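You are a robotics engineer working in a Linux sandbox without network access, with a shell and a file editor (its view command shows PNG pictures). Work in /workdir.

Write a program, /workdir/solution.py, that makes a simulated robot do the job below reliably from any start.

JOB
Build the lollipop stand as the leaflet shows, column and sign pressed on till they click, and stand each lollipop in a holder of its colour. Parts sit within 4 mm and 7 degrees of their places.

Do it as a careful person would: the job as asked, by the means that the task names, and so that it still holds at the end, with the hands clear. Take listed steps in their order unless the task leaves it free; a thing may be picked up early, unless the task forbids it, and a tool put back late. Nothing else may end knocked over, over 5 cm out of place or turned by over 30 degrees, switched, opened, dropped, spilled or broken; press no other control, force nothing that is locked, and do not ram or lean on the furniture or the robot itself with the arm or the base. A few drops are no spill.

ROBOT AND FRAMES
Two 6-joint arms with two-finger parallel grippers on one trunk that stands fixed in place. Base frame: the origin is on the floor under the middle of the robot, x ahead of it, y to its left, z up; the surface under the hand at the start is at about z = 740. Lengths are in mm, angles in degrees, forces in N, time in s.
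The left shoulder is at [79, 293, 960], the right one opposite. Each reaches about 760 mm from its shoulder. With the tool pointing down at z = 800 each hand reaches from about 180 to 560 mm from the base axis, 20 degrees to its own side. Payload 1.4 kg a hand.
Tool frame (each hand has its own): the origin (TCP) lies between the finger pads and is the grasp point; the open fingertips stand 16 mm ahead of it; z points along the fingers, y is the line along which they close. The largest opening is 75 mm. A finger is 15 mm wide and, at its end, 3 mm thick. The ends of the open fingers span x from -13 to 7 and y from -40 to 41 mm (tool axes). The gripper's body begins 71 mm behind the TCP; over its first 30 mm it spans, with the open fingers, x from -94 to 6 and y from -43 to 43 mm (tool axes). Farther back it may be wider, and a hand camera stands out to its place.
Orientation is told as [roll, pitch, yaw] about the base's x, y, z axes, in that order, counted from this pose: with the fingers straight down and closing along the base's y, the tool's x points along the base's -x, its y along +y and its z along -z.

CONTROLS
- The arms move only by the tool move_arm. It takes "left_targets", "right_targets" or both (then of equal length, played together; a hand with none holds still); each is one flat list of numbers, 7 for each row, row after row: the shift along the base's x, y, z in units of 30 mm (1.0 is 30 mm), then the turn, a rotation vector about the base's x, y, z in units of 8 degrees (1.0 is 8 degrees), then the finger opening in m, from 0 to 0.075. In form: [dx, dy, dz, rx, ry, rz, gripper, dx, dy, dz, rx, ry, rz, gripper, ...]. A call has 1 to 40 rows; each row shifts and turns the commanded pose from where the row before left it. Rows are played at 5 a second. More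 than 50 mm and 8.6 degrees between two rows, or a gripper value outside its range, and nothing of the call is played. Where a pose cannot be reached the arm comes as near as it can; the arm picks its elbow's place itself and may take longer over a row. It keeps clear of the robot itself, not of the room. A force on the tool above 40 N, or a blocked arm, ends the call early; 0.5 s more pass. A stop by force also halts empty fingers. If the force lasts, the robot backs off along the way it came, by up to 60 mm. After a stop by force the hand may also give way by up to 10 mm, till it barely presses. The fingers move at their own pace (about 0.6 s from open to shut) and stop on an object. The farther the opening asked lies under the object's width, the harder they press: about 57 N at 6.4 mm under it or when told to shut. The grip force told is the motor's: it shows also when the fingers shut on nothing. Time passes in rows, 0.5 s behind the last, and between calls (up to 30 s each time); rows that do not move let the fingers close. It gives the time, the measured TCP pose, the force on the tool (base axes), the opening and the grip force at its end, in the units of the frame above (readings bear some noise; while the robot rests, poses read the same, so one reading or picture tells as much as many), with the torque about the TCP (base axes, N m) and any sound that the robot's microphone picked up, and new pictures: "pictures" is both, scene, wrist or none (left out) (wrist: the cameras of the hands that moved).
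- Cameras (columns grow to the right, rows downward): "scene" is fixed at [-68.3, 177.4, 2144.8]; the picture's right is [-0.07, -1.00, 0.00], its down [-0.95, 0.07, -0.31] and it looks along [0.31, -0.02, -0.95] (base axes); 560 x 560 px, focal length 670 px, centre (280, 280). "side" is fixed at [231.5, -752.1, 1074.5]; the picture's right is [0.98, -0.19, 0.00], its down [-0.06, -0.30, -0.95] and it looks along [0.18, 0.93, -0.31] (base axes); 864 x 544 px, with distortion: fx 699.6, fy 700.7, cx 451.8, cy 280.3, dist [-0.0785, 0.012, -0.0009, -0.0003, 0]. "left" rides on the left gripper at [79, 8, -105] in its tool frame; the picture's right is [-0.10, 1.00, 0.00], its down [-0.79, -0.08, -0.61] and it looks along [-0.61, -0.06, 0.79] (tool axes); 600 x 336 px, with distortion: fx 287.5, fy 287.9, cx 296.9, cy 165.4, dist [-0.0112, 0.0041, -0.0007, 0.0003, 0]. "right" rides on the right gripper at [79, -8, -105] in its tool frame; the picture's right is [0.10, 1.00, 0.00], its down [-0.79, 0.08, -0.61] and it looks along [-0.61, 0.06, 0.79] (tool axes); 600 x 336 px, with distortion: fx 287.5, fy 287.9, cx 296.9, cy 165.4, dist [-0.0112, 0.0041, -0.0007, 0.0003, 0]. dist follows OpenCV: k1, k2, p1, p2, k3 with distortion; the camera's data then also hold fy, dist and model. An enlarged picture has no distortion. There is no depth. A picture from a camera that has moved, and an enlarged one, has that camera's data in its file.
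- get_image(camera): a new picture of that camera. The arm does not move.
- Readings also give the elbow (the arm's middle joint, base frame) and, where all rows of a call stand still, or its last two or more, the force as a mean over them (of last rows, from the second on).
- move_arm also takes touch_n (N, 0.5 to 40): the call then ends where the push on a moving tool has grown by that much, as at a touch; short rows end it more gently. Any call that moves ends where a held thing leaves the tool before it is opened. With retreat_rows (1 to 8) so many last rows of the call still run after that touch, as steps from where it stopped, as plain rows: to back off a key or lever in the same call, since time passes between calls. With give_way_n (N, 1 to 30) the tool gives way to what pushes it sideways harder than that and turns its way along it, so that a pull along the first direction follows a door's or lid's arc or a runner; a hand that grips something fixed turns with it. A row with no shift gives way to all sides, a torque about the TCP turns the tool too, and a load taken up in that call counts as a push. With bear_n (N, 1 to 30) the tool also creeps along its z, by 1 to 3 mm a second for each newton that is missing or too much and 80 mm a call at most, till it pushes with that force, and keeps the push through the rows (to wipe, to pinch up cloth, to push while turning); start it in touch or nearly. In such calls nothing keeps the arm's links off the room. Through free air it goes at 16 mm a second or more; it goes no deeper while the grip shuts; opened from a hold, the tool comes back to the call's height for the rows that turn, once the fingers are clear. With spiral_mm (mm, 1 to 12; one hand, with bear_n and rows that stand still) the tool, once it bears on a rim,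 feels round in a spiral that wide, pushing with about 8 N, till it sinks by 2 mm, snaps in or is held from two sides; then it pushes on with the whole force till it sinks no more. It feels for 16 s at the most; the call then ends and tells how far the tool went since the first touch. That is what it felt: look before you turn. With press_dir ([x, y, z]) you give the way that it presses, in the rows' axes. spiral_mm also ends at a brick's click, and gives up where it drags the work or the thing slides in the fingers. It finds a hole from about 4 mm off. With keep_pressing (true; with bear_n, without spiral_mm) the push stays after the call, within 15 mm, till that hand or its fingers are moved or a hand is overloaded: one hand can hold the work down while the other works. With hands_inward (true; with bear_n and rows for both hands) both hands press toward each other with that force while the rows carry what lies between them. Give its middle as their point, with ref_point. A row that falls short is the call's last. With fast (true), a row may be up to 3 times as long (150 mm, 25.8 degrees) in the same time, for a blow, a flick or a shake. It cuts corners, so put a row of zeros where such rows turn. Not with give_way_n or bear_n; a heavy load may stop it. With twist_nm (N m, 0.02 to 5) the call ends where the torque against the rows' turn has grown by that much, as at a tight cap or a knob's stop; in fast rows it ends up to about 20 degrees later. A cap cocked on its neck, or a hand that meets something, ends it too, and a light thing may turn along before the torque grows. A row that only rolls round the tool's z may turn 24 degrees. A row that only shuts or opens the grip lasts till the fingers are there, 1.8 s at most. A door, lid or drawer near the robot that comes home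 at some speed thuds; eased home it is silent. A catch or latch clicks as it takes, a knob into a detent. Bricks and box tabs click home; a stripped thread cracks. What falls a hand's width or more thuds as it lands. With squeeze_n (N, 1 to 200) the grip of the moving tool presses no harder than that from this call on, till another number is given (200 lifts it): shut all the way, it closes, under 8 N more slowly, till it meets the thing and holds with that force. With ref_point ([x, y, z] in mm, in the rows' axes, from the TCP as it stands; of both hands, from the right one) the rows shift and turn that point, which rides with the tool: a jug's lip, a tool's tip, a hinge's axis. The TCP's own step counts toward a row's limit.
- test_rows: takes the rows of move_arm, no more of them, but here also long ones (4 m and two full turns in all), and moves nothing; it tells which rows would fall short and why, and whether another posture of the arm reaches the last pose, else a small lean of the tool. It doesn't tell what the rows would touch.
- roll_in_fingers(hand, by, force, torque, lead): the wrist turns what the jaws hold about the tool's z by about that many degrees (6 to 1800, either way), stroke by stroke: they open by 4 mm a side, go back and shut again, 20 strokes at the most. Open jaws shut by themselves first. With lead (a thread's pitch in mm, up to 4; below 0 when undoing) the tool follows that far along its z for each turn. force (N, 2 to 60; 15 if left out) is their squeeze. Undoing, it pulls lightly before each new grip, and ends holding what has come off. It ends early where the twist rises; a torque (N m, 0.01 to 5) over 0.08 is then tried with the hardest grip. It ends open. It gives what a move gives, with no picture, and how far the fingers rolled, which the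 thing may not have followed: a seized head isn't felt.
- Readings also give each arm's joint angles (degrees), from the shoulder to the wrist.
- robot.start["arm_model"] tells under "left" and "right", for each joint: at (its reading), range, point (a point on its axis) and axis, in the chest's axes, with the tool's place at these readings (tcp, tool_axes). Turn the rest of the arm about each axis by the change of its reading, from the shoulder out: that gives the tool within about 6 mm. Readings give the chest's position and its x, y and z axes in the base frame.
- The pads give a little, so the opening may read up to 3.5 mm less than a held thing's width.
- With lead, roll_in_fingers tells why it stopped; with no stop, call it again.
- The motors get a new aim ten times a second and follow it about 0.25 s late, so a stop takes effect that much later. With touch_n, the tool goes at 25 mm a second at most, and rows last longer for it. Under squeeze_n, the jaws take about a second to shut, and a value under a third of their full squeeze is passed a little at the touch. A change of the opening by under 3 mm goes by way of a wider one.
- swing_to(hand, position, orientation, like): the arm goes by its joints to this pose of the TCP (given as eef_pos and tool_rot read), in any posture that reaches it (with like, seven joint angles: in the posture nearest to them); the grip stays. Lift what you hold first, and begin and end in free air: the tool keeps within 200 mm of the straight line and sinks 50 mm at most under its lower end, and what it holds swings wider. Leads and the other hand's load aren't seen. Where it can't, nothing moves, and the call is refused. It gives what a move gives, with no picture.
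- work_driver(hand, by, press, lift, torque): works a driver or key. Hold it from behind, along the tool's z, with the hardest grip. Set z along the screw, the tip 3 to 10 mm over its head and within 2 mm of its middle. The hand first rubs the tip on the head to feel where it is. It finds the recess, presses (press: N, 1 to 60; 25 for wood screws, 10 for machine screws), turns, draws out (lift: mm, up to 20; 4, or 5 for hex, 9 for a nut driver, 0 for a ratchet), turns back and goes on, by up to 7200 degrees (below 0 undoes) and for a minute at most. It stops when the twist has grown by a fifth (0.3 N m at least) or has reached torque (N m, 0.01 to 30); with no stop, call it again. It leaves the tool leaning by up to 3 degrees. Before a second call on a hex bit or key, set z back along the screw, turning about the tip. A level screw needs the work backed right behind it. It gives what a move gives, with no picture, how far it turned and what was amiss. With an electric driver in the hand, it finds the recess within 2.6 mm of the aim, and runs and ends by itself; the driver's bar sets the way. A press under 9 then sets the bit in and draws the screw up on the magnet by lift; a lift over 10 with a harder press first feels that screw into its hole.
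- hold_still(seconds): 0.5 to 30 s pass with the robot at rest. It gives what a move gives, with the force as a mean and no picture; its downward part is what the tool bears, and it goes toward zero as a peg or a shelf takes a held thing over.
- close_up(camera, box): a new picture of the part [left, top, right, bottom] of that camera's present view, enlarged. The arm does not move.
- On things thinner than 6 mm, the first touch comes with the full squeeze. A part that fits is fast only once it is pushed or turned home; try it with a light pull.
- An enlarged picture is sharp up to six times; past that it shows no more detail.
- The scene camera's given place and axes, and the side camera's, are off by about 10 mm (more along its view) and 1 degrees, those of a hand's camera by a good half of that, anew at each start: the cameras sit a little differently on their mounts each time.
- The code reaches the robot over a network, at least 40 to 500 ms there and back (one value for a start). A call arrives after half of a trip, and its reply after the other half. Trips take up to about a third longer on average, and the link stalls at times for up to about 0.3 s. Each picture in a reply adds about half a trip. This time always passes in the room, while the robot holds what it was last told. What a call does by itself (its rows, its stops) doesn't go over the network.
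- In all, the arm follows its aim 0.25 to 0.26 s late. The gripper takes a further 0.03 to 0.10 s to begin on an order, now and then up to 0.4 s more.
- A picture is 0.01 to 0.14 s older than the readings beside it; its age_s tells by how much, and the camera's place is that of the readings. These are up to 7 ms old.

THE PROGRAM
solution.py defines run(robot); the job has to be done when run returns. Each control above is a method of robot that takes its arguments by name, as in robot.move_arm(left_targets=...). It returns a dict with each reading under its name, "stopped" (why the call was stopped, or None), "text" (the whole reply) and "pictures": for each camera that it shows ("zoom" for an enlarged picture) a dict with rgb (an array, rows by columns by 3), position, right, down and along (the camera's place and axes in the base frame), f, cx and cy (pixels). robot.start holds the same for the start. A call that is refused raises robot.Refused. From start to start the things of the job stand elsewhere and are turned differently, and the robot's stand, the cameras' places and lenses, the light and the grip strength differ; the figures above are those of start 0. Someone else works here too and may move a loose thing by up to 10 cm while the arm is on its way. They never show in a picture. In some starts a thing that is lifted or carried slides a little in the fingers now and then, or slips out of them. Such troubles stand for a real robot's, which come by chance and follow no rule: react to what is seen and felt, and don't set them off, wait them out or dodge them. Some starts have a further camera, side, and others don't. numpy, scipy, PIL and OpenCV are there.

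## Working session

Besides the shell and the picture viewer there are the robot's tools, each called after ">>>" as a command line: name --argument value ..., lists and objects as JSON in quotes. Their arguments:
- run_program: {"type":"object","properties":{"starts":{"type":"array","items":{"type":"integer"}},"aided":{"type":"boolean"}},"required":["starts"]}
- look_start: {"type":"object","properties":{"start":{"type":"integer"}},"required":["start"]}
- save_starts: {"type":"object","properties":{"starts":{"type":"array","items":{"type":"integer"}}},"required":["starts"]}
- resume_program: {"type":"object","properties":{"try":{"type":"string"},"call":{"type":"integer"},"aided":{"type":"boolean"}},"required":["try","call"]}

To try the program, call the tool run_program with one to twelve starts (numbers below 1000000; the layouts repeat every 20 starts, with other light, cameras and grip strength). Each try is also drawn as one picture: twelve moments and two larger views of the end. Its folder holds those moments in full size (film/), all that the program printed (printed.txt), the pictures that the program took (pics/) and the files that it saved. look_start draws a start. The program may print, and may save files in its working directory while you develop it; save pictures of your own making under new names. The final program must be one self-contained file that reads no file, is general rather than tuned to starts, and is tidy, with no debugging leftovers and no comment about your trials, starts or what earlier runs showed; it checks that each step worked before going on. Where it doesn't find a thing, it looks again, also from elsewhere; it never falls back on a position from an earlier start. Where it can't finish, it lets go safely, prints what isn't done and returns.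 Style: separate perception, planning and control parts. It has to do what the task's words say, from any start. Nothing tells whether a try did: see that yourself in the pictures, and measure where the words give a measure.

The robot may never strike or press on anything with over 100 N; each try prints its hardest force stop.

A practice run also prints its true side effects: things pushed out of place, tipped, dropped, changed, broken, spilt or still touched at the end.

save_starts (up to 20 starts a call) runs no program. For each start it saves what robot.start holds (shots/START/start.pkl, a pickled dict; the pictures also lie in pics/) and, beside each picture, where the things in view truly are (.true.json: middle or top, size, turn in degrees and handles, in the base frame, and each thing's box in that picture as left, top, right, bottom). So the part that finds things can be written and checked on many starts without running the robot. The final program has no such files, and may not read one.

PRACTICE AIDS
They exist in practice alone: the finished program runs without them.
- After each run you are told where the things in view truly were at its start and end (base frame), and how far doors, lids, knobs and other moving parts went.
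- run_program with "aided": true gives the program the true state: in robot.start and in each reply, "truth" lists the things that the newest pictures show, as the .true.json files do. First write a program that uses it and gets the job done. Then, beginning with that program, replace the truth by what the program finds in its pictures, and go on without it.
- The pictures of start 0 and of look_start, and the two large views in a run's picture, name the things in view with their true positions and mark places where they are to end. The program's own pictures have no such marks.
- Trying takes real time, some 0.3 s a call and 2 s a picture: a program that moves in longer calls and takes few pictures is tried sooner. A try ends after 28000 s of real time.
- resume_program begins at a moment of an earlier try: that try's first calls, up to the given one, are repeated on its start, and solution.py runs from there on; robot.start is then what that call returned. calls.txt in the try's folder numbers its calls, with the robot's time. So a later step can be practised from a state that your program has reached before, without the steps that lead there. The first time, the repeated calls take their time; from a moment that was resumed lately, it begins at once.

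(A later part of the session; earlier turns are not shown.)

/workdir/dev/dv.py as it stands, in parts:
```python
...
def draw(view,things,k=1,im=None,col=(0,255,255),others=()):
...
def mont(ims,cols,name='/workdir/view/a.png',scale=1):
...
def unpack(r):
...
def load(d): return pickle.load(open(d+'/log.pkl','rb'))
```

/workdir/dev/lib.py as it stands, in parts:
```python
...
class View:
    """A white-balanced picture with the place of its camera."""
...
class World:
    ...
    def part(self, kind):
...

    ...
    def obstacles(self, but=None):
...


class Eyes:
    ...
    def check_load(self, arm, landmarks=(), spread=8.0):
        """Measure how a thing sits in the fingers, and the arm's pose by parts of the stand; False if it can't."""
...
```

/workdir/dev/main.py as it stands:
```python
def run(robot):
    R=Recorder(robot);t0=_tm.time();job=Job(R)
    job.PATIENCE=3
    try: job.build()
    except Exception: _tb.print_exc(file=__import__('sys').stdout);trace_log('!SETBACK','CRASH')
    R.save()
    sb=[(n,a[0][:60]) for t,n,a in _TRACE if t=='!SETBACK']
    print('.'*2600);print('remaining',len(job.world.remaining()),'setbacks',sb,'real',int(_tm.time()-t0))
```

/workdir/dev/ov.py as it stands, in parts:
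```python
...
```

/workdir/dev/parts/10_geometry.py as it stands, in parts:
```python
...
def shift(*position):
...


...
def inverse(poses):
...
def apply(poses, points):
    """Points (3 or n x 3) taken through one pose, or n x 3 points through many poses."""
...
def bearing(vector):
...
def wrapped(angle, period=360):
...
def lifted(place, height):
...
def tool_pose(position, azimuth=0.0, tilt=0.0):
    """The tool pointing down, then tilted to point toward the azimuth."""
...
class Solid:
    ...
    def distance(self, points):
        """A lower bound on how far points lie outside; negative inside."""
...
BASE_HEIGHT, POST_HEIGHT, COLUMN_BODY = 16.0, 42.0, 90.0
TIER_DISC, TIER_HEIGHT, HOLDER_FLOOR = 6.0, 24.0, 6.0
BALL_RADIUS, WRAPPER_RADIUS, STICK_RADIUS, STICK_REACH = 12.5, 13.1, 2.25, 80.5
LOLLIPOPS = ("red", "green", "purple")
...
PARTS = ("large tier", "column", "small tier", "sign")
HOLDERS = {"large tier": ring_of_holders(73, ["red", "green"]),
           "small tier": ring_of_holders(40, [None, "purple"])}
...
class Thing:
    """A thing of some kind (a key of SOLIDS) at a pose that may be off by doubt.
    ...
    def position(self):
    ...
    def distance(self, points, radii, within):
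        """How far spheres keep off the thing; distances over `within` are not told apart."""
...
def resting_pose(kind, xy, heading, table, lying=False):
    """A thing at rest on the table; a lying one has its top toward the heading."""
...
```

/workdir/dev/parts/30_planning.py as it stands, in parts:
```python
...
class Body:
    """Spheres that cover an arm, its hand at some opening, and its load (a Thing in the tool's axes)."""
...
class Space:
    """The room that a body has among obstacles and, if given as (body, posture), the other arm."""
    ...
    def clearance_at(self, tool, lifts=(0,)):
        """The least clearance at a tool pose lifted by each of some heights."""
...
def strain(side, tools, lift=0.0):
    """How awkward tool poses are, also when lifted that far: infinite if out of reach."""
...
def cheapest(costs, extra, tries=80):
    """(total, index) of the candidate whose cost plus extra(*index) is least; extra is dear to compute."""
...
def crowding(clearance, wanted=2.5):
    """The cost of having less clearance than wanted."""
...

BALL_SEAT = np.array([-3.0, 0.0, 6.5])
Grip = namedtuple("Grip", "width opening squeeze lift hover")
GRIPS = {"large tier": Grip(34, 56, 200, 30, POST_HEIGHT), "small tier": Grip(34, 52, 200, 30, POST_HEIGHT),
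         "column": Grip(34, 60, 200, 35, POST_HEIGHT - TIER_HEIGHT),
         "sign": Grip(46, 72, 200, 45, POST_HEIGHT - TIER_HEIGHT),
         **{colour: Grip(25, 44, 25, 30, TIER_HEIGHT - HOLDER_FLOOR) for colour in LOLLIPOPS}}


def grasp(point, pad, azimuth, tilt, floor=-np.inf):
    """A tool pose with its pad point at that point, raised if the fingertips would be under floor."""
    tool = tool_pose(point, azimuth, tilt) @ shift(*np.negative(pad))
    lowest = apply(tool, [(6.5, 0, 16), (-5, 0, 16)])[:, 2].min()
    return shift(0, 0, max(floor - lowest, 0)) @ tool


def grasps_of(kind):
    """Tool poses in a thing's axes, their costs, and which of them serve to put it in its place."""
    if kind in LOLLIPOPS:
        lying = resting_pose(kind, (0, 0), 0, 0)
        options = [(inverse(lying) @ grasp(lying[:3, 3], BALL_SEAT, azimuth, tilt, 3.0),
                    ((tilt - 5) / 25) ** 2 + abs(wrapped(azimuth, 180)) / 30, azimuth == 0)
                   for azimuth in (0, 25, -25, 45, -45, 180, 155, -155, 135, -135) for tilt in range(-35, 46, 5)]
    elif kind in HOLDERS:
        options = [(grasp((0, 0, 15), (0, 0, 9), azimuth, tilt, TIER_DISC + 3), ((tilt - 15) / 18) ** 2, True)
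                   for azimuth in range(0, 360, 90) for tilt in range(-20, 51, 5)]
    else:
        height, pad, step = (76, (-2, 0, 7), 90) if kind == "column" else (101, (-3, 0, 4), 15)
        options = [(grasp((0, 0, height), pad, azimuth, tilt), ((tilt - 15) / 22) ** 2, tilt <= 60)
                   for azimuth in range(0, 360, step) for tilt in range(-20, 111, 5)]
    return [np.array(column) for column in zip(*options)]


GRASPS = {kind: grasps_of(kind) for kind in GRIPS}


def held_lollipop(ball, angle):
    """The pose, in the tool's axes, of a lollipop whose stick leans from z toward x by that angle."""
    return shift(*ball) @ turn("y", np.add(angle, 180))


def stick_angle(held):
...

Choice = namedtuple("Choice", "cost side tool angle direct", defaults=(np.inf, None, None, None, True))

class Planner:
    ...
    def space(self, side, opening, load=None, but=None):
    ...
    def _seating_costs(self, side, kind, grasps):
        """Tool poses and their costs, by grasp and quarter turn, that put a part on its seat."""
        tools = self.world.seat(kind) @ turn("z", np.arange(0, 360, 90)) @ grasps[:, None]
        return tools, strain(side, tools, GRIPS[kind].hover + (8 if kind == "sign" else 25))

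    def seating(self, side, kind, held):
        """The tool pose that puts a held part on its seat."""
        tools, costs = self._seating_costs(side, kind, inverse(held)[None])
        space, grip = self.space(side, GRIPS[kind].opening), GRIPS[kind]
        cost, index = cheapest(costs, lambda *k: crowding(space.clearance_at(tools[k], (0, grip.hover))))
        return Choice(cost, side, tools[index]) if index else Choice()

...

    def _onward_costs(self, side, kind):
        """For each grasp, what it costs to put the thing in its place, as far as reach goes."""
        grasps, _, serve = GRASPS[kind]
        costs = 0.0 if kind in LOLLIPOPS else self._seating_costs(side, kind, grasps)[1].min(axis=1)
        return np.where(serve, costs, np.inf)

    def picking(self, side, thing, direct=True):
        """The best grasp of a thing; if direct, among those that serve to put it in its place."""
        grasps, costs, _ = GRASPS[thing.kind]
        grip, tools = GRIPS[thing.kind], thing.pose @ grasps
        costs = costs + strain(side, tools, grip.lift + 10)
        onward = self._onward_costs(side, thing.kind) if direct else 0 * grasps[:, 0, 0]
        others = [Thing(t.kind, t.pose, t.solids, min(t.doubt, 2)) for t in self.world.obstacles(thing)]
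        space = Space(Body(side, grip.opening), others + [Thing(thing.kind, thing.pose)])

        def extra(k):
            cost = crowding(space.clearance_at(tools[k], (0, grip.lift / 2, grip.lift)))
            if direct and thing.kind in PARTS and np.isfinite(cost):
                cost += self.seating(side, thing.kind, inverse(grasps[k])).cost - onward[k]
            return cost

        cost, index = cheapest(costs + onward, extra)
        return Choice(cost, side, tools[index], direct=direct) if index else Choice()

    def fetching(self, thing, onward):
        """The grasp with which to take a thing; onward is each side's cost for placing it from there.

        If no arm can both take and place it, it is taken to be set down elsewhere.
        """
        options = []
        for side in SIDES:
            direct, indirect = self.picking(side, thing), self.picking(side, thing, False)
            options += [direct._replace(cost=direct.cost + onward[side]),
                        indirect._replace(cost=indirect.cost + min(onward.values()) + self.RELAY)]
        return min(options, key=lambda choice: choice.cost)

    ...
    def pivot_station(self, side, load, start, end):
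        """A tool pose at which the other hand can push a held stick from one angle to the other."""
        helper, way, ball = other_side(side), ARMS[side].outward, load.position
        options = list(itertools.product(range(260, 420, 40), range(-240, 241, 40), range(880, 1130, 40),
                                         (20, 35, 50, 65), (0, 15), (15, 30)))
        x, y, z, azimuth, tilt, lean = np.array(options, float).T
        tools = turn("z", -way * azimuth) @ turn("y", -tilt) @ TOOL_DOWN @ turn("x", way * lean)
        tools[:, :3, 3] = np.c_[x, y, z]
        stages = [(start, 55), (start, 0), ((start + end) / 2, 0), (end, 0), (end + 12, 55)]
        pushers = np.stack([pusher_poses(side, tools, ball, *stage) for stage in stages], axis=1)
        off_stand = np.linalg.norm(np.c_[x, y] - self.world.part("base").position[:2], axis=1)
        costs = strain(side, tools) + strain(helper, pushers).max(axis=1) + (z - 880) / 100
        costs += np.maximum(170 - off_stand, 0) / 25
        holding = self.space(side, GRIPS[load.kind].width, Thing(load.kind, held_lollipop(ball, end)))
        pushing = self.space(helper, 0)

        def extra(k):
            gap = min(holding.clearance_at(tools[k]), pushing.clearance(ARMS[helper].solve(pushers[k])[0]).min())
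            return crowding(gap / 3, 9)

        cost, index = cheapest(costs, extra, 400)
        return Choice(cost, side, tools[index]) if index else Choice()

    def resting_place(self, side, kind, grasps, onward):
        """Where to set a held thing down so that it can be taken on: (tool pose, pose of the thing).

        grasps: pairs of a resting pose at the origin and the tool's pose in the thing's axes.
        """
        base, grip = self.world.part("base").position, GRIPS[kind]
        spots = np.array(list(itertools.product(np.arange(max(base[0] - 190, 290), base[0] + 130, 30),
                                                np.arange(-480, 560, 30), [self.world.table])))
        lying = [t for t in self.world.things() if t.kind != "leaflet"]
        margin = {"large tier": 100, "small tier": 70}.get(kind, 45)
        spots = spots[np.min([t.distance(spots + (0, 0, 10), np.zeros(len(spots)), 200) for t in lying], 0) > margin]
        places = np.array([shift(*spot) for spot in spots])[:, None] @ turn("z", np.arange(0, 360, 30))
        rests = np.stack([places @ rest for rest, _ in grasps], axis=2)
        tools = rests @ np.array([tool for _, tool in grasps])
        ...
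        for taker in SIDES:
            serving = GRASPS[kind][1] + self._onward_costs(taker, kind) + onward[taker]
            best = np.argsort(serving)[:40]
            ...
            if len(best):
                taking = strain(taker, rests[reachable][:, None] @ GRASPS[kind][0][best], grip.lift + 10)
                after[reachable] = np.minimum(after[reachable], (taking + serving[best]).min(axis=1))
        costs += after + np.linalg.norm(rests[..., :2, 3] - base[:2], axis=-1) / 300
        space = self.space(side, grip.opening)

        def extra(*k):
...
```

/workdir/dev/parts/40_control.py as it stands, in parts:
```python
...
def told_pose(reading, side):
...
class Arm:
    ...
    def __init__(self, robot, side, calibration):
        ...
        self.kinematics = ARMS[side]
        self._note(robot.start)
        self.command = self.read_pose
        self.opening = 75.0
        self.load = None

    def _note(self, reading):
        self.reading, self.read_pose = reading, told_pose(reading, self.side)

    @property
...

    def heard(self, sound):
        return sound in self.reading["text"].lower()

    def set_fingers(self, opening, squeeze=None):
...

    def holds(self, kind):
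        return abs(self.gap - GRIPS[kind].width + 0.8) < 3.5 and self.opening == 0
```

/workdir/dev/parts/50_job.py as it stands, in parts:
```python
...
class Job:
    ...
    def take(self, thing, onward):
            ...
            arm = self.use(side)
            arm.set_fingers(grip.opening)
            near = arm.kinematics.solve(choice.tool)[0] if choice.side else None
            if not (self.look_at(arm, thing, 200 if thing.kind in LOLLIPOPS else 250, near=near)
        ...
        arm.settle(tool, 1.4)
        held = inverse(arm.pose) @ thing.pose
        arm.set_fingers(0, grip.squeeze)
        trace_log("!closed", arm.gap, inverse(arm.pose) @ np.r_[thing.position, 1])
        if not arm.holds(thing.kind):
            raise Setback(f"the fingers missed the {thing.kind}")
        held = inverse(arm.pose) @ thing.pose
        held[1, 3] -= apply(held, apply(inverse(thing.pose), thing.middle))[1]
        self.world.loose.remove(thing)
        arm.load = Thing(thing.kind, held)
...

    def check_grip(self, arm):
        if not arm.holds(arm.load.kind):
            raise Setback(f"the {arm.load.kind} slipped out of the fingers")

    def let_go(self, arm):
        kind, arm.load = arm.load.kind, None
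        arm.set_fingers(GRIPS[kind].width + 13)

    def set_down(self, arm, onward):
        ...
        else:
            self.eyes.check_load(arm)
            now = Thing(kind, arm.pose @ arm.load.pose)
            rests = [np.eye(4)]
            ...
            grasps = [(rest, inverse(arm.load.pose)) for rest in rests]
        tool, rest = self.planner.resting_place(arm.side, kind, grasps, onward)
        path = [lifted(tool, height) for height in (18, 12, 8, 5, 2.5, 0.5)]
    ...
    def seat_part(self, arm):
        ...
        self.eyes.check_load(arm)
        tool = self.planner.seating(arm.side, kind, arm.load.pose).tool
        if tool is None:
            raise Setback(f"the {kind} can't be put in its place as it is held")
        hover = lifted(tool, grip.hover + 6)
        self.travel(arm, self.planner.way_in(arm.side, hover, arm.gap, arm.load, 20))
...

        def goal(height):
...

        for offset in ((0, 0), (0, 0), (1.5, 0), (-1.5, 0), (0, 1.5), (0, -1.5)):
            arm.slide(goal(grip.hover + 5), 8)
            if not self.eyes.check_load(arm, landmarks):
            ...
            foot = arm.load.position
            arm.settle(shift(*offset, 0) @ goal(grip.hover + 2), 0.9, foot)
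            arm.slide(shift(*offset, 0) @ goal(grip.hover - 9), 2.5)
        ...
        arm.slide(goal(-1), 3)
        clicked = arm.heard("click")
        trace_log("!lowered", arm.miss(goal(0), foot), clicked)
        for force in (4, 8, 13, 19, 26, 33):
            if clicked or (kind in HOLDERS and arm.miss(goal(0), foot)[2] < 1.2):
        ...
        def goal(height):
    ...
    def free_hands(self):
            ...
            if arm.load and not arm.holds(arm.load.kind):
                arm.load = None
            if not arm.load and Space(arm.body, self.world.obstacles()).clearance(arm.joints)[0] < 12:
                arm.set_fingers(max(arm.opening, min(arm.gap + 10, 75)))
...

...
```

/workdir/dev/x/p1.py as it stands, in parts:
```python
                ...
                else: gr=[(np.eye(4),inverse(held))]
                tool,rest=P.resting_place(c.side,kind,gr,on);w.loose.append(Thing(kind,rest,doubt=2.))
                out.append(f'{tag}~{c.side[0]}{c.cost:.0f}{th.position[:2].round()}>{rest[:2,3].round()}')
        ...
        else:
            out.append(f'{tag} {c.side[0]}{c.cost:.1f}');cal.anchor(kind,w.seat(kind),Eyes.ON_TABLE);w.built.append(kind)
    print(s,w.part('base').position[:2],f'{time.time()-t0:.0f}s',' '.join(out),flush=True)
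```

View /workdir/view/a.png

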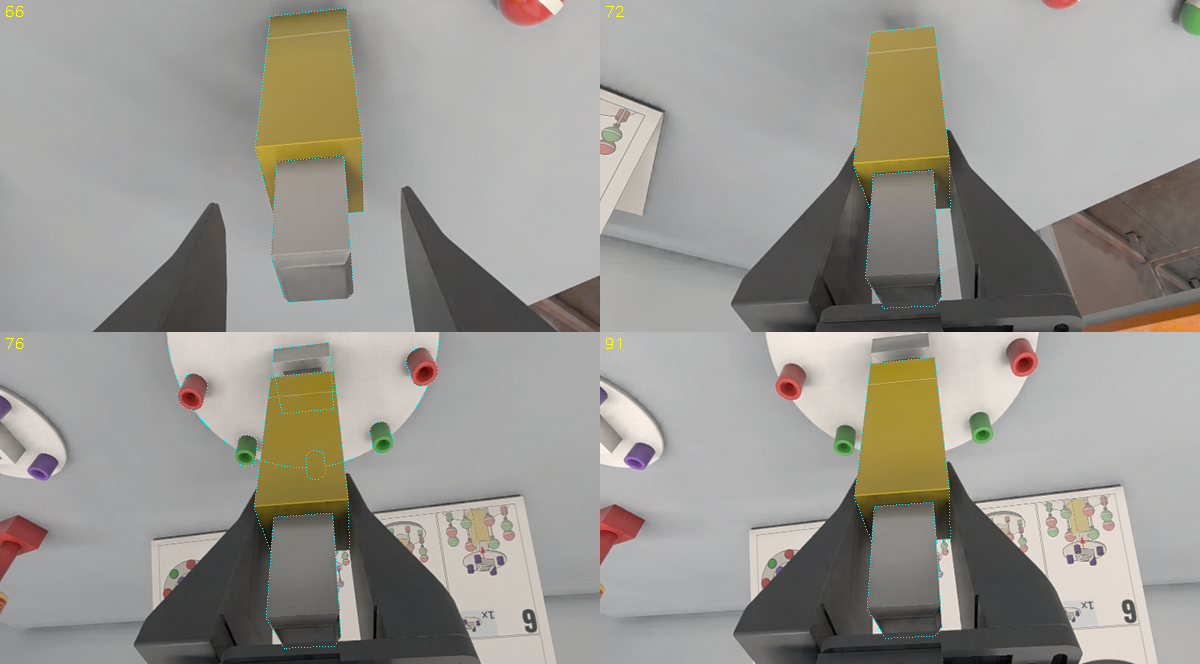

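```bash
cd /workdir
python - <<'E'
f='dev/parts/30_planning.py';s=open(f).read()
a=s.index('BALL_SEAT = ');b=s.index('def held_lollipop')
s=s[:a]+'''BALL_SEAT = np.array([-3.0, 0.0, 6.5])
FINGER_PLAY = 20.0
Handling = namedtuple("Handling", "squeeze lift hover")
HANDLING = {"large tier": Handling(200, 30, POST_HEIGHT),
            "small tier": Handling(200, 30, POST_HEIGHT),
            "column": Handling(200, 35, POST_HEIGHT - TIER_HEIGHT),
            "sign": Handling(200, 45, POST_HEIGHT - TIER_HEIGHT),
            **{colour: Handling(25, 30, TIER_HEIGHT - HOLDER_FLOOR) for colour in LOLLIPOPS}}
Grasps = namedtuple("Grasps", "tools widths costs serve")


def grasp(point, pad, azimuth, tilt, floor=-np.inf):
    """A tool pose with its pad point at that point, raised if the fingertips would be under floor."""
    tool = tool_pose(point, azimuth, tilt) @ shift(*np.negative(pad))
    lowest = apply(tool, [(6.5, 0, 16), (-5, 0, 16)])[:, 2].min()
    return shift(0, 0, max(floor - lowest, 0)) @ tool


def grasps_of(kind):
    """Tool poses in a thing's axes, its width there, their costs, and which serve to put it in its place."""
    if kind in LOLLIPOPS:
        lying = resting_pose(kind, (0, 0), 0, 0)
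        options = [(inverse(lying) @ grasp(lying[:3, 3], BALL_SEAT, azimuth, tilt, 3.0), 2 * BALL_RADIUS,
                    ((tilt - 5) / 25) ** 2 + abs(wrapped(azimuth, 180)) / 30, azimuth == 0)
                   for azimuth in (0, 25, -25, 45, -45, 180, 155, -155, 135, -135) for tilt in range(-35, 46, 5)]
    elif kind in HOLDERS:
        options = [(grasp((0, 0, 15), (0, 0, 9), azimuth, tilt, TIER_DISC + 3), 34, ((tilt - 15) / 18) ** 2, True)
                   for azimuth in range(0, 360, 90) for tilt in range(-20, 51, 5)]
        options += [(grasp((*centre, 15), (0, 0, 9), bearing(centre) + azimuth, tilt, TIER_DISC + 3), 15,
                     ((tilt - 15) / 25) ** 2 + np.hypot(*centre) / 8, True)
                    for _, centre in HOLDERS[kind] for azimuth in range(0, 360, 30) for tilt in range(-15, 46, 15)]
    else:
        height, pad, width, step = (76, (-2, 0, 7), 34, 90) if kind == "column" else (101, (-3, 0, 4), 46, 15)
        options = [(grasp((0, 0, height), pad, azimuth, tilt), width, ((tilt - 15) / 22) ** 2, tilt <= 60)
                   for azimuth in range(0, 360, step) for tilt in range(-20, 111, 5)]
    return Grasps(*(np.array(column) for column in zip(*options)))


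GRASPS = {kind: grasps_of(kind) for kind in HANDLING}


'''+s[b:]
s=s.replace('''Choice = namedtuple("Choice", "cost side tool angle direct", defaults=(np.inf, None, None, None, True))''','''Choice = namedtuple("Choice", "cost side tool angle width direct", defaults=(np.inf, None, None, None, None, True))''')
s=s.replace('GRIPS[kind].hover + (8','HANDLING[kind].hover + (8')
s=s.replace('''    def seating(self, side, kind, held):''','''    def seating(self, side, kind, held, width):''')
s=s.replace('''        space, grip = self.space(side, GRIPS[kind].opening), GRIPS[kind]
        cost, index = cheapest(costs, lambda *k: crowding(space.clearance_at(tools[k], (0, grip.hover))))''','''        space = self.space(side, width + FINGER_PLAY)
        cost, index = cheapest(costs, lambda *k: crowding(space.clearance_at(tools[k], (0, HANDLING[kind].hover))))''')
a=s.index('    def _onward_costs');b=s.index('    def fetching')
s=s[:a]+'''    def _onward_costs(self, side, kind):
        """For each grasp, what it costs to put the thing in its place, as far as reach goes."""
        grasps = GRASPS[kind]
        costs = 0.0 if kind in LOLLIPOPS else self._seating_costs(side, kind, grasps.tools)[1].min(axis=1)
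        return np.where(grasps.serve, costs, np.inf)

    def picking(self, side, thing, direct=True):
        """The best grasp of a thing; if direct, among those that serve to put it in its place."""
        grasps, lift = GRASPS[thing.kind], HANDLING[thing.kind].lift
        tools = thing.pose @ grasps.tools
        costs = grasps.costs + strain(side, tools, lift + 10)
        onward = self._onward_costs(side, thing.kind) if direct else 0 * costs.clip(0, 0)
        others = [Thing(t.kind, t.pose, t.solids, min(t.doubt, 2)) for t in self.world.obstacles(thing)]
        spaces = {width: Space(Body(side, width + FINGER_PLAY), others + [Thing(thing.kind, thing.pose)])
                  for width in set(grasps.widths)}

        def extra(k):
            cost = crowding(spaces[grasps.widths[k]].clearance_at(tools[k], (0, lift / 2, lift)))
            if direct and thing.kind in PARTS and np.isfinite(cost):
                cost += self.seating(side, thing.kind, inverse(grasps.tools[k]), grasps.widths[k]).cost - onward[k]
            return cost

        cost, index = cheapest(costs + onward, extra, 150)
        return Choice(cost, side, tools[index], width=grasps.widths[index], direct=direct) if index else Choice()

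'''+s[b:]
s=s.replace('''        off_stand = np.linalg.norm(np.c_[x, y] - self.world.part("base").position[:2], axis=1)
        costs = strain(side, tools) + strain(helper, pushers).max(axis=1) + (z - 880) / 100
        costs += np.maximum(170 - off_stand, 0) / 25
        holding = self.space(side, GRIPS[load.kind].width, Thing(load.kind, held_lollipop(ball, end)))
''','''        costs = strain(side, tools) + strain(helper, pushers).max(axis=1) + (z - 880) / 100
        reachable = np.isfinite(costs)
        hands = np.concatenate([tools[reachable, None], pushers[reachable, 1::2]], axis=1)
        corners = apply(hands, [(0, 0, 0), (88, 0, -116), (-70, 0, -70), (-44, 0, -160)]).reshape(-1, 3)
        gaps = np.min([t.distance(corners, np.zeros(len(corners)), 70) for t in self.world.obstacles()], axis=0)
        costs[reachable] += (70 - gaps.reshape(len(hands), -1).min(axis=1)) / 8
        holding = self.space(side, 2 * BALL_RADIUS, Thing(load.kind, held_lollipop(ball, end)))
''')
s=s.replace('''    def resting_place(self, side, kind, grasps, onward):''','''    def resting_place(self, side, kind, width, grasps, onward):''')
s=s.replace('''base, grip = self.world.part("base").position, GRIPS[kind]''','''base, lift = self.world.part("base").position, HANDLING[kind].lift''')
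s=s.replace('strain(side, tools, grip.lift + 10)\n        reachable','strain(side, tools, lift + 10)\n        reachable')
s=s.replace('GRASPS[kind][1] +','GRASPS[kind].costs +').replace('GRASPS[kind][0][best], grip.lift + 10','GRASPS[kind].tools[best], lift + 10').replace('space = self.space(side, grip.opening)','space = self.space(side, width + FINGER_PLAY)')
open(f,'w').write(s)

f='dev/parts/40_control.py';s=open(f).read()
s=s.replace('''        self.load = None

    def _note(self, reading):
        self.reading, self.read_pose = reading, told_pose(reading, self.side)
''','''        self.load = self.width = None

    def _note(self, reading):
        self.reading, self.read_pose = reading, told_pose(reading, self.side)
        self.sounds += reading.get("heard", "").replace(",", " ").split()
''').replace('''        self._note(robot.start)
''','''        self.sounds = []
        self._note(robot.start)
''')
s=s.replace('''    def heard(self, sound):
        return sound in self.reading["text"].lower()
''','''    def clicked(self):
        """Whether a part was heard to click home, and not to come off again since."""
        return [sound for sound in self.sounds if sound in ("snap", "click", "pop")][-1:] in (["snap"], ["click"])
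''')
s=s.replace('''    def holds(self, kind):
        return abs(self.gap - GRIPS[kind].width + 0.8) < 3.5 and self.opening == 0''','''    def holds(self):
        return self.opening == 0 and abs(self.gap - self.width + 0.8) < 3.5''')
open(f,'w').write(s)

f='dev/parts/50_job.py';s=open(f).read()
s=s.replace('GRIPS[','HANDLING[')
s=s.replace('''            arm.set_fingers(grip.opening)
            near''','''            arm.set_fingers((choice.width or 40) + FINGER_PLAY)
            near''')
s=s.replace('''        arm.set_fingers(grip.opening)
        relative''','''        arm.width = choice.width
        arm.set_fingers(choice.width + FINGER_PLAY)
        relative''')
s=s.replace('arm.holds(thing.kind)','arm.holds()').replace('arm.holds(arm.load.kind)','arm.holds()')
s=s.replace('''        held = inverse(arm.pose) @ thing.pose
        arm.set_fingers(0, grip.squeeze)''','''        arm.set_fingers(0, grip.squeeze)''')
s=s.replace('''        held[1, 3] -= apply(held, apply(inverse(thing.pose), thing.middle))[1]
''','''        held[1, 3] -= (held @ relative)[1, 3]
''')
s=s.replace('''        kind, arm.load = arm.load.kind, None
        arm.set_fingers(HANDLING[kind].width + 13)''','''        arm.load = None
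        arm.set_fingers(arm.width + 13)''')
s=s.replace('kind, grip = arm.load.kind, HANDLING[arm.load.kind]\n','kind = arm.load.kind\n')
s=s.replace('resting_place(arm.side, kind, grasps, onward)','resting_place(arm.side, kind, arm.width, grasps, onward)')
s=s.replace('seating(arm.side, kind, arm.load.pose).tool','seating(arm.side, kind, arm.load.pose, arm.width).tool')
s=s.replace('''        self.eyes.check_load(arm)
        tool = self.planner.seating''','''        arm.sounds.clear()
        self.eyes.check_load(arm)
        tool = self.planner.seating''')
s=s.replace('goal(grip.hover + 5), 8)','goal(grip.hover + 7), 8)').replace('goal(grip.hover + 2), 0.9','goal(grip.hover + 4), 0.9').replace('lifted(tool, grip.hover + 6)','lifted(tool, grip.hover + 7)')
s=s.replace('arm.heard("click")','arm.clicked()').replace('(4, 8, 13, 19, 26, 33)','(5, 9, 14, 20, 26)')
open(f,'w').write(s)
s=open('dev/x/p1.py').read().replace('P.resting_place(c.side,kind,gr,on)','P.resting_place(c.side,kind,c.width,gr,on)').replace("{c.side[0]}{c.cost:.1f}'","{c.side[0]}{c.cost:.1f}w{c.width}'");open('dev/x/p1.py','w').write(s)
E
grep -n "GRIPS" dev/parts/*; dev/build.sh dev/main.py; export OMP_NUM_THREADS=1 OPENBLAS_NUM_THREADS=1; (python dev/x/p1.py 9 14 2 7 > /tmp/p1a.txt 2>&1 &); python dev/x/p1.py 19 6 13 > /tmp/p1b.txt 2>&1; sleep 15; cat /tmp/p1a.txt /tmp/p1b.txt
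```

```text
9 [530. 170.] 13s large tier l0.5w34 column l0.4w34 Rl1.3+3.0a25p0.6 Rr0.1+1.7a40p0.6 Rl0.1+0.2a20p0.8 Rl0.8+0.1a20p1.1 Gl0.1+2.4a40p0.6 Gl0.1+0.5a25p0.6 Gl0.2+0.2a20p0.8 Gr0.3+1.2a35p0.6 small tier l5.9w15 Pl0.2+1.0a35p0.7 Pl0.1+0.8a30p0.8 Pl1.2+0.4a25p0.8 Pl0.6+0.3a25p0.9 sign r5.6w46
14 [480.  70.] 16s large tier l0.4w34 column l0.4w34 Rl0.1+1.4a35p0.6 Rr0.1+0.3a25p0.6 Rr1.6+0.3a25p0.7 R~l10[463. -40.]>[320.  90.] Rl0.3+0.1a20p1.2 Gr0.1+0.8a30p0.6 Gl0.1+0.3a25p1.0 Gl0.1+0.2a20p1.2 Gl0.3+0.1a20p1.3 small tier r6.0w15 Pl0.6+0.9a30p1.0 Pl0.1+0.6a30p1.0 Pr0.8+1.0a30p0.6 Pl0.1+0.3a25p1.4 sign l1.8w46
2 [480. 120.] 9s large tier l0.3w34 column l0.7w34 Rl2.0+0.5a20p1.2 Rr0.2+0.6a30p0.6 Rr0.1+0.6a30p0.6 Rl0.1+0.1a20p1.0 Gl1.7+0.6a20p1.2 Gl0.3+0.3a20p1.2 Gl0.1+0.1a20p1.0 Gr0.2+0.3a25p0.6 small tier r6.0w34 Pl1.0+0.6a30p1.0 Pl0.1+0.4a25p1.0 Pl0.1+0.3a25p1.0 Pl0.3+0.3a25p1.3 sign r3.3w46
7 [530.  70.] 16s large tier l0.9w34 column l1.3w34 Rl0.4+3.3a45p0.6 Rr0.1+0.6a30p0.6 Rl0.1+0.2a20p0.8 Rr0.1+0.6a30p0.6 Gr2.7+1.7a40p0.6 Gl0.1+0.7a30p0.6 Gl0.1+0.3a25p0.6 G~r10[427.  93.]>[370.   0.] Gl0.2+0.2a20p0.8 small tier r5.3w34 Pr0.2+3.1a45p0.6 Pl0.5+1.2a35p0.6 Pr0.1+1.7a40p0.6 Pl0.1+0.6a25p0.6 sign r3.2w46
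19 [380.  20.] 27s large tier l0.3w34 column l0.4w34 R~r11[ 318. -279.]>[ 350. -150.] Rl0.1+0.2a20p1.8 Rr4.3+0.1a20p1.7 Rr0.1+0.1a20p1.7 R~l10[244. -28.]>[410. 150.] Rl0.1+0.1a20p1.9 Gr1.6+0.1a20p1.8 Gl0.5+0.1a20p1.9 Gl0.1+0.1a20p1.9 Gl0.3+0.1a20p1.9 small tier r0.6w34 P~l9[322. -96.]>[350. 180.] Pr1.2+0.3a25p1.8 Pl0.2+0.3a25p1.8 Pl0.5+0.3a25p1.8 Pl0.3+0.2a20p2.2 sign r0.6w46
6 [380. -30.] 19s large tier l0.3w34 column l0.4w34 Rr2.2+0.2a20p1.7 R~r10[ 236. -116.]>[ 320. -150.] Rl0.8+0.1a20p1.7 Rr0.1+0.1a20p1.7 Rr0.1+0.1a20p1.7 Gl0.1+0.2a20p1.7 G~l9[312.  97.]>[320.  90.] Gr0.1+0.1a20p1.7 Gl0.5+0.1a20p1.7 Gl0.1+0.2a20p1.8 small tier r0.5w34 Pl0.2+0.3a25p1.8 Pr0.5+0.3a25p1.8 Pl0.8+0.3a25p1.8 Pr0.2+0.2a20p2.2 sign r0.6w46
13 [530. 120.] 8s large tier l0.9w34 column l6.4w34 Rl0.1+3.2a45p0.6 Rr0.1+1.1a35p0.6 Rl0.1+0.2a20p0.8 Rr0.2+1.0a35p0.6 Gr0.5+2.5a45p0.6 Gl0.6+0.6a25p0.6 Gl0.1+0.2a20p0.8 Gl0.1+0.2a20p0.8 small tier l6.2w34 Pl0.5+1.2a35p0.6 Pl0.1+1.0a35p0.6 Pr0.2+2.5a45p0.6 Pl0.1+0.4a25p0.6 sign r4.7w46
```

>>> run_program --starts '[0]' --aided true

```text
start 0: the program ran to its end; ended at 392 s after 184 calls; force stops 0; side effects: w pop big is still touched; picture: runs/012_start0/film.png
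truly, at the start (base frame, mm): large stand tier middle [467.0, 355.0, 752.0], turned -90.0 degrees; small stand tier middle [464.0, -91.0, 752.0], turned 174.0 degrees; cherry lollipop middle [341.0, -138.0, 748.0], turned -92.0 degrees; apple lollipop middle [266.0, 191.0, 748.0], turned -76.0 degrees; cherry lollipop middle [316.0, 525.0, 748.0], turned -82.0 degrees; apple lollipop middle [268.0, 605.0, 748.0], turned -78.0 degrees; cherry lollipop middle [272.0, 70.0, 748.0], turned -118.0 degrees; apple lollipop middle [274.0, 471.0, 748.0], turned -91.0 degrees; cherry lollipop middle [312.0, -197.0, 748.0], turned -91.0 degrees; apple lollipop middle [350.0, -271.0, 748.0], turned -74.0 degrees; grape lollipop middle [304.0, -73.0, 748.0], turned -87.0 degrees; grape lollipop middle [291.0, 338.0, 748.0], turned -56.0 degrees; grape lollipop middle [335.0, -20.0, 748.0], turned -87.0 degrees; grape lollipop middle [263.0, 417.0, 748.0], turned -81.0 degrees; stand column middle [429.0, 482.0, 806.0], turned 46.0 degrees; stand sign middle [588.0, -174.0, 802.0], turned 106.0 degrees
truly, at the end (base frame, mm): large stand tier middle [435.0, 170.0, 768.0], turned -91.0 degrees; small stand tier middle [464.0, -91.0, 752.0], turned 174.0 degrees; cherry lollipop middle [341.0, -138.0, 748.0], turned -92.0 degrees; apple lollipop middle [266.0, 191.0, 748.0], turned -76.0 degrees; cherry lollipop middle [316.0, 525.0, 748.0], turned -82.0 degrees; apple lollipop middle [268.0, 605.0, 748.0], turned -78.0 degrees; cherry lollipop middle [562.0, 207.0, 748.0], turned 127.0 degrees; apple lollipop middle [274.0, 471.0, 748.0], turned -91.0 degrees; cherry lollipop middle [312.0, -197.0, 748.0], turned -91.0 degrees; apple lollipop middle [350.0, -271.0,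 748.0], turned -74.0 degrees; grape lollipop middle [304.0, -73.0, 748.0], turned -87.0 degrees; grape lollipop middle [291.0, 338.0, 748.0], turned -56.0 degrees; grape lollipop middle [335.0, -20.0, 748.0], turned -87.0 degrees; grape lollipop middle [263.0, 417.0, 748.0], turned -81.0 degrees; stand column middle [435.0, 170.0, 846.0], turned -1.0 degrees; stand sign middle [588.0, -174.0, 802.0], turned 106.0 degrees
......................................................................................................................................................................................................................................................................................................................................................................................................................................................................................................................................................................................................................................................................................................................................................................................................................................................................................................................................................................................................................................................................................................................................................................................................................................................................................................................................................................................................................................................................................................................................................................................................................................................................................................................................................................................................................................................................................................................................................................................................................................................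.........................................................................................................................................................................................................................................................................................................
remaining 14 setbacks [(38, 'the large tier is not where it was'), (132, 'the red lollipop does not stand in its holder'), (157, 'the left arm does not get to its pose'), (184, 'the left arm does not get to its pose')] real 394
```

```bash
cd /workdir && cut -c1-170 runs/012_start0/printed.txt | grep -v observe | sed -n '13,120p'
```

```text
32 ==== next large tier [461.52 355.22 739.52] None {'left': 0.0, 'right': 0.0}
36 measure large tier 0.98 388 [1.74 5.38 0.6 ]
38 measure large tier 0.12 63 [-4.56 -0.12 15.36]
38 SETBACK the large tier is not where it was
44 ==== next large tier [506.   396.   740.71] None {'left': 0.0, 'right': 0.0}
46 measure large tier 0.97 380 [ 1.17  7.3  -0.49]
48 measure large tier 0.99 466 [-0.92  2.12 -0.07]
51 settle [2.18 1.15]
52 closed 33.6 [ 3.4   0.31 24.25  1.  ]
54 held 0.98 498 [-0.54 -0.45  0.42  0.04  0.03 -0.01]
56 held 0.97 494 [ 0.02  0.02  0.01 -0.   -0.02  0.  ]
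58 held 0.98 500 [-0.   -0.01  0.    0.01  0.    0.  ]
62 settle [2.73 1.28 2.42 1.14 0.46]
63 engage [ 0.33  1.05 -4.31]
64 lowered [-0.65 -0.84  0.47] False
69 stand large tier 0.98 475
69 seated ['large tier'] [ 0.15 -0.81  0.28 -0.15  0.06  0.08]
71 ==== next column [423.93 483.9  740.71] None {'left': 0.0, 'right': 0.0}
74 measure column 0.99 145 [-1.99  4.84 -0.65]
76 measure column 0.99 228 [-1.74  1.71 -0.1 ]
79 settle [2.23 1.22]
80 closed 33.1 [16.   -0.15 78.93  1.  ]
82 held 0.96 154 [0.09 0.04 0.79 0.26 0.01 0.9 ]
84 held 0.95 149 [-0.09 -0.04 -0.16 -0.    0.12 -0.  ]
84 stand large tier 0.99 157
86 held 0.94 145 [ 0.05  0.02  0.1  -0.03 -0.11  0.19]
86 stand large tier 0.98 181
95 settle [2.53 3.26 3.29 1.57 1.96 2.32 1.28 1.51 1.46 0.42]
96 engage [-0.2  -1.41 -0.18]
97 lowered [ 0.62 -0.65  1.22] True
102 stand column 0.98 217
102 seated ['column'] [ 0.57 -0.43  0.05 -0.18  0.25 -0.35]
104 ==== next red [302.23  55.02 753.21] ('large tier', 0) {'left': np.float64(0.1510701574038584), 'right': np.float64(3.8874080766232195)}
107 measure red 0.71 57 [-2.23  1.31  0.89]
109 measure red 0.73 82 [0.77 1.66 0.05]
113 settle [1.59 1.97 1.28]
114 closed 24.3 [-0.3   0.24  6.86  1.  ]
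121 ball 0.52 17 [-1.54 -0.67  3.9 ] stick 32.5 -0.3 1.3551716 1.16
123 ball 0.72 21 [-1.52 -0.58  3.76] stick 42.0 -1.05 1.5491934 0.86
123 stand large tier 0.96 134
125 ball 0.75 21 [-1.54 -0.73  3.66] stick 42.0 -1.05 1.5248029 1.02
125 stand large tier 0.98 117
127 settle [1.95 1.21 0.35]
128 dip [ 0.76 -0.98  2.64]
129 down [2.32 0.32 2.53]
132 stands 0.0 0 [0. 0. 0.]
132 SETBACK the red lollipop does not stand in its holder
138 ==== next red [540.   190.   754.42] ('large tier', 0) {'left': np.float64(0.15163385029339033), 'right': np.float64(3.9006237333504563)}
141 measure red 0.63 39 [-2.23  0.5  -0.09]
143 measure red 0.77 43 [ 0.61  1.58 -0.03]
157 settle [12.15 12.37 11.96 12.32 12.28 12.25 12.27 12.31 12.35 12.36 12.36 12.48]
157 SETBACK the left arm does not get to its pose
165 ==== next red [540.   190.   754.42] ('large tier', 0) {'left': np.float64(0.15163385029339033), 'right': np.float64(3.9006237333504563)}
168 measure red 0.68 43 [-1.75  0.34 -0.06]
170 measure red 0.64 71 [ 0.25  1.83 -0.02]
184 settle [12.55 12.32 12.11 12.49 12.49 12.38 12.32 12.22 12.5  12.32 12.52 12.37]
184 SETBACK the left arm does not get to its pose
..........................................................................................................................................................................
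remaining 14 setbacks [(38, 'the large tier is not where it was'), (132, 'the red lollipop does not stand in its holder'), (157, 'the left arm does not get to its pose'),
```

```bash
cd /workdir && python dev/ov.py 012_start0 2 107 109 121 123 125 132 141 143; cat > dev/tr.py <<'E'
# usage: tr.py rundir from to [name-part]: truth of moving things per call
import sys; sys.path.insert(0,'/workdir/dev')
from dv import *
D=load('runs/'+sys.argv[1]);prev=[]
for n in range(max(int(sys.argv[2])-1,1),int(sys.argv[3])+1):
    name,kw,r=D['log'][n-1];T=[(t['name'][:11],t['centre'],t['yaw'],t['tilt']) for t in r.get('truth') or []]
    side='right' if 'right_targets' in kw or kw.get('hand')=='right' else 'left'
    if n>=int(sys.argv[2]): print(n,name[:5],side[0] if name=='move_arm' else '',*[r.get(side+'_'+k,'') for k in('eef_pos','opening','wrist_force')],r.get('heard',''),r.get('stopped') or '',[t for t in T if t not in prev][:3])
    prev+=T
E
python dev/tr.py 012_start0 36 38; python dev/tr.py 012_start0 113 133
```

```text
36 close       []
37 move_ l [465.2, 353.7, 797.2] 53.8 [-6.1, -2.1, 1.6]   [('large stand', [512.0, 397.0, 752.0], -89.0, 0)]
38 close       []
113 move_ l [298.9, 51.3, 760.1] 45.3 [0.6, -0.4, -0.5]   []
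114 move_ l [299.9, 50.2, 760.0] 24.3 [-0.5, -0.2, -0.3]   []
115 move_ l [298.0, 52.3, 798.9] 24.3 [0.9, 0.2, -2.5]   [('cherry loll', [271.0, 73.0, 787.0], -118.0, 82)]
116 move_ l [380.2, 72.6, 916.5] 24.3 [-5.9, 0.8, -1.9]   [('cherry loll', [348.0, 84.0, 910.0], -112.0, 87)]
117 move_ r [46.2, -478.3, 1014.8] 0.1 [-0.3, 0.6, -1.9]   []
118 move_ r [318.7, 55.9, 953.8] 0.1 [0.5, -0.3, 0.5]   [('cherry loll', [349.0, 84.0, 910.0], -112.0, 87)]
119 move_ r [323.6, 19.3, 897.3] 0.1 [1.8, 4.3, -0.8]   [('cherry loll', [354.0, 69.0, 894.0], -113.0, 53)]
120 move_ r [45.1, -479.0, 1014.8] 0.1 [1.5, -0.6, -2.7]   [('cherry loll', [354.0, 70.0, 894.0], -113.0, 53)]
121 close       []
122 move_ l [508.4, 171.4, 879.7] 24.2 [-7.8, 0.9, -1.4]   [('cherry loll', [506.0, 180.0, 843.0], -171.0, 15)]
123 close       [('cherry loll', [507.0, 180.0, 843.0], -171.0, 15)]
124 move_ l [507.9, 172.8, 867.7] 24.2 [4.3, -1.2, 0.9]   [('cherry loll', [506.0, 175.0, 830.0], -170.0, 6)]
125 close       []
126 move_ l [508.8, 171.4, 868.6] 24.2 [3.2, 0.2, -0.6]   [('cherry loll', [508.0, 174.0, 830.0], -171.0, 5)]
127 move_ l [509.9, 172.1, 868.4] 24.2 [-1.4, -0.1, -0.9]   [('cherry loll', [509.0, 174.0, 831.0], -170.0, 5)]
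128 move_ l [510.0, 171.1, 862.6] 24.2 [-1.3, 0.9, 2.7]   [('cherry loll', [510.0, 174.0, 825.0], -170.0, 5)]
129 move_ l [511.5, 172.3, 850.5] 24.2 [0.5, 0.1, 2.0]   [('cherry loll', [511.0, 175.0, 813.0], -170.0, 5)]
130 move_ l [510.4, 172.3, 849.2] 38.3 [-1.2, -0.6, 1.7]   [('cherry loll', [569.0, 197.0, 752.0], -29.0, 86)]
131 move_ l [509.0, 172.7, 888.7] 38.3 [1.5, -0.7, -1.7]   [('cherry loll', [562.0, 207.0, 748.0], 127.0, 82)]
132 close       []
133 move_ l [48.5, 490.4, 1015.6] 38.3 [1.2, 1.6, 0.1]   []
```

View /workdir/view/a.png

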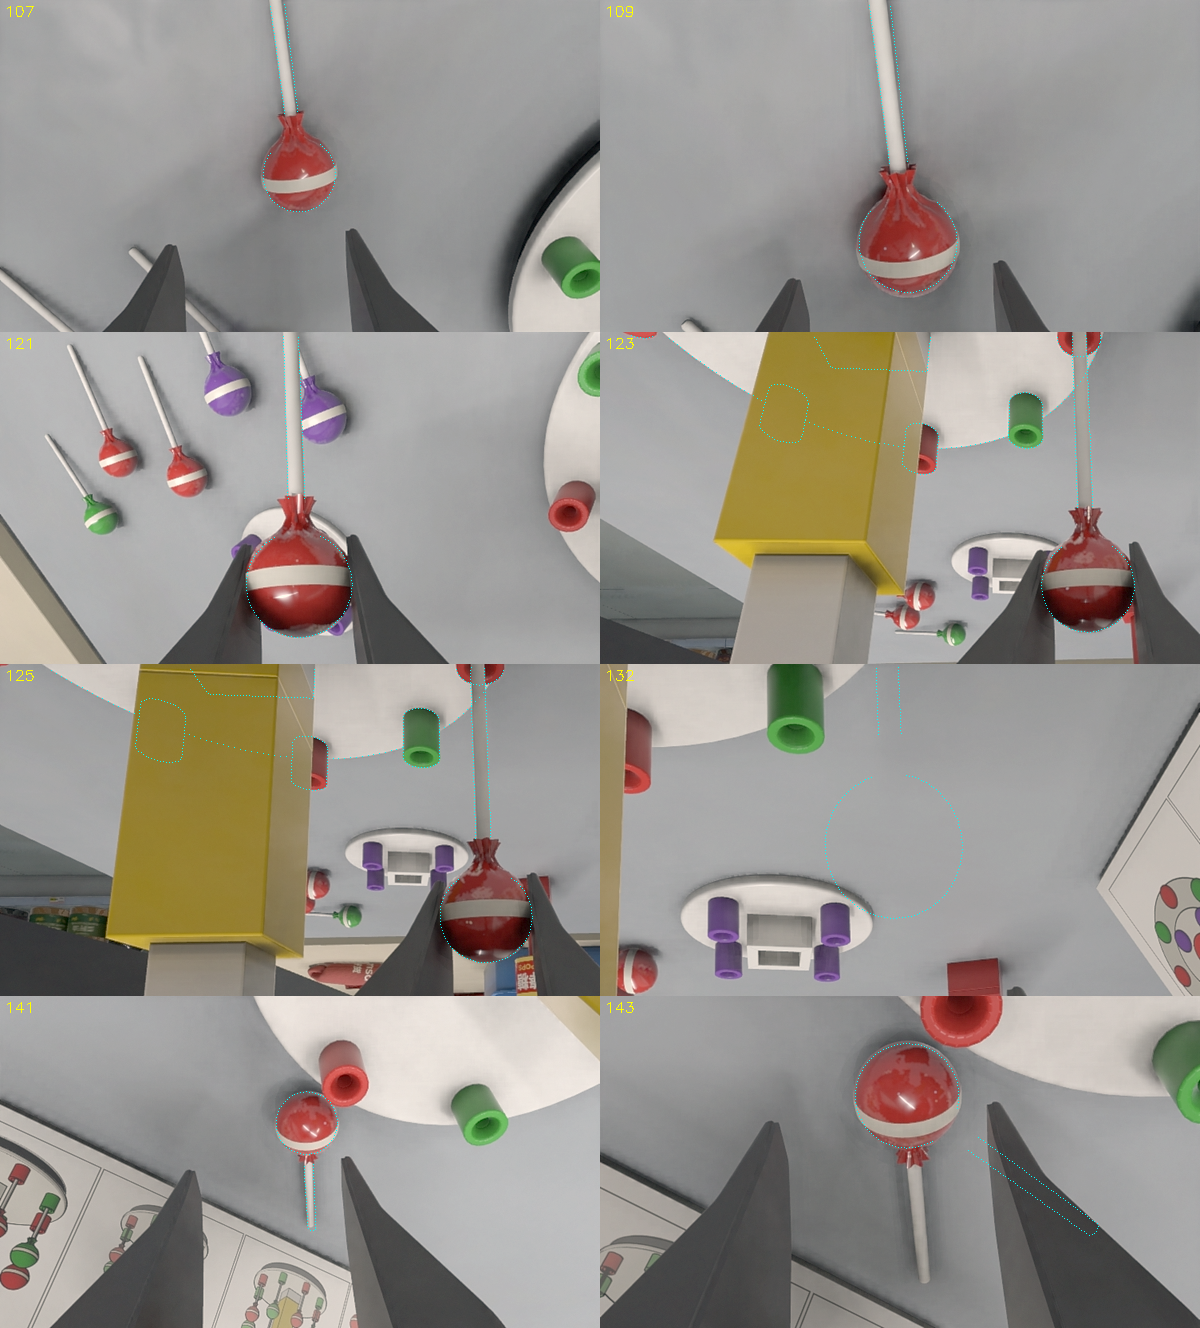

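```bash
cd /workdir && cat > /tmp/b.py <<'E'
import sys; sys.path.insert(0,'/workdir/dev')
from dv import *
D=load('runs/012_start0');ims=[]
for n,box in ((109,(230,130,390,310)),(121,(220,140,380,320)),(143,(230,30,390,210)),(125,(400,130,560,310))):
    p=next(iter(unpack(D['log'][n-1][2])['pictures'].values()))
    x=[x for tag,k,x in D['trace'] if tag=='fit' and k==n][0];v=View(p,x[1]);v.image=255*(np.clip(v.image,0,255)/255)**.7
    ims.append(draw(v,[Thing(*x[0])],4)[box[1]*4:box[3]*4,box[0]*4:box[2]*4])
mont(ims,2)
E
python /tmp/b.py
```

```text
(no output)
```

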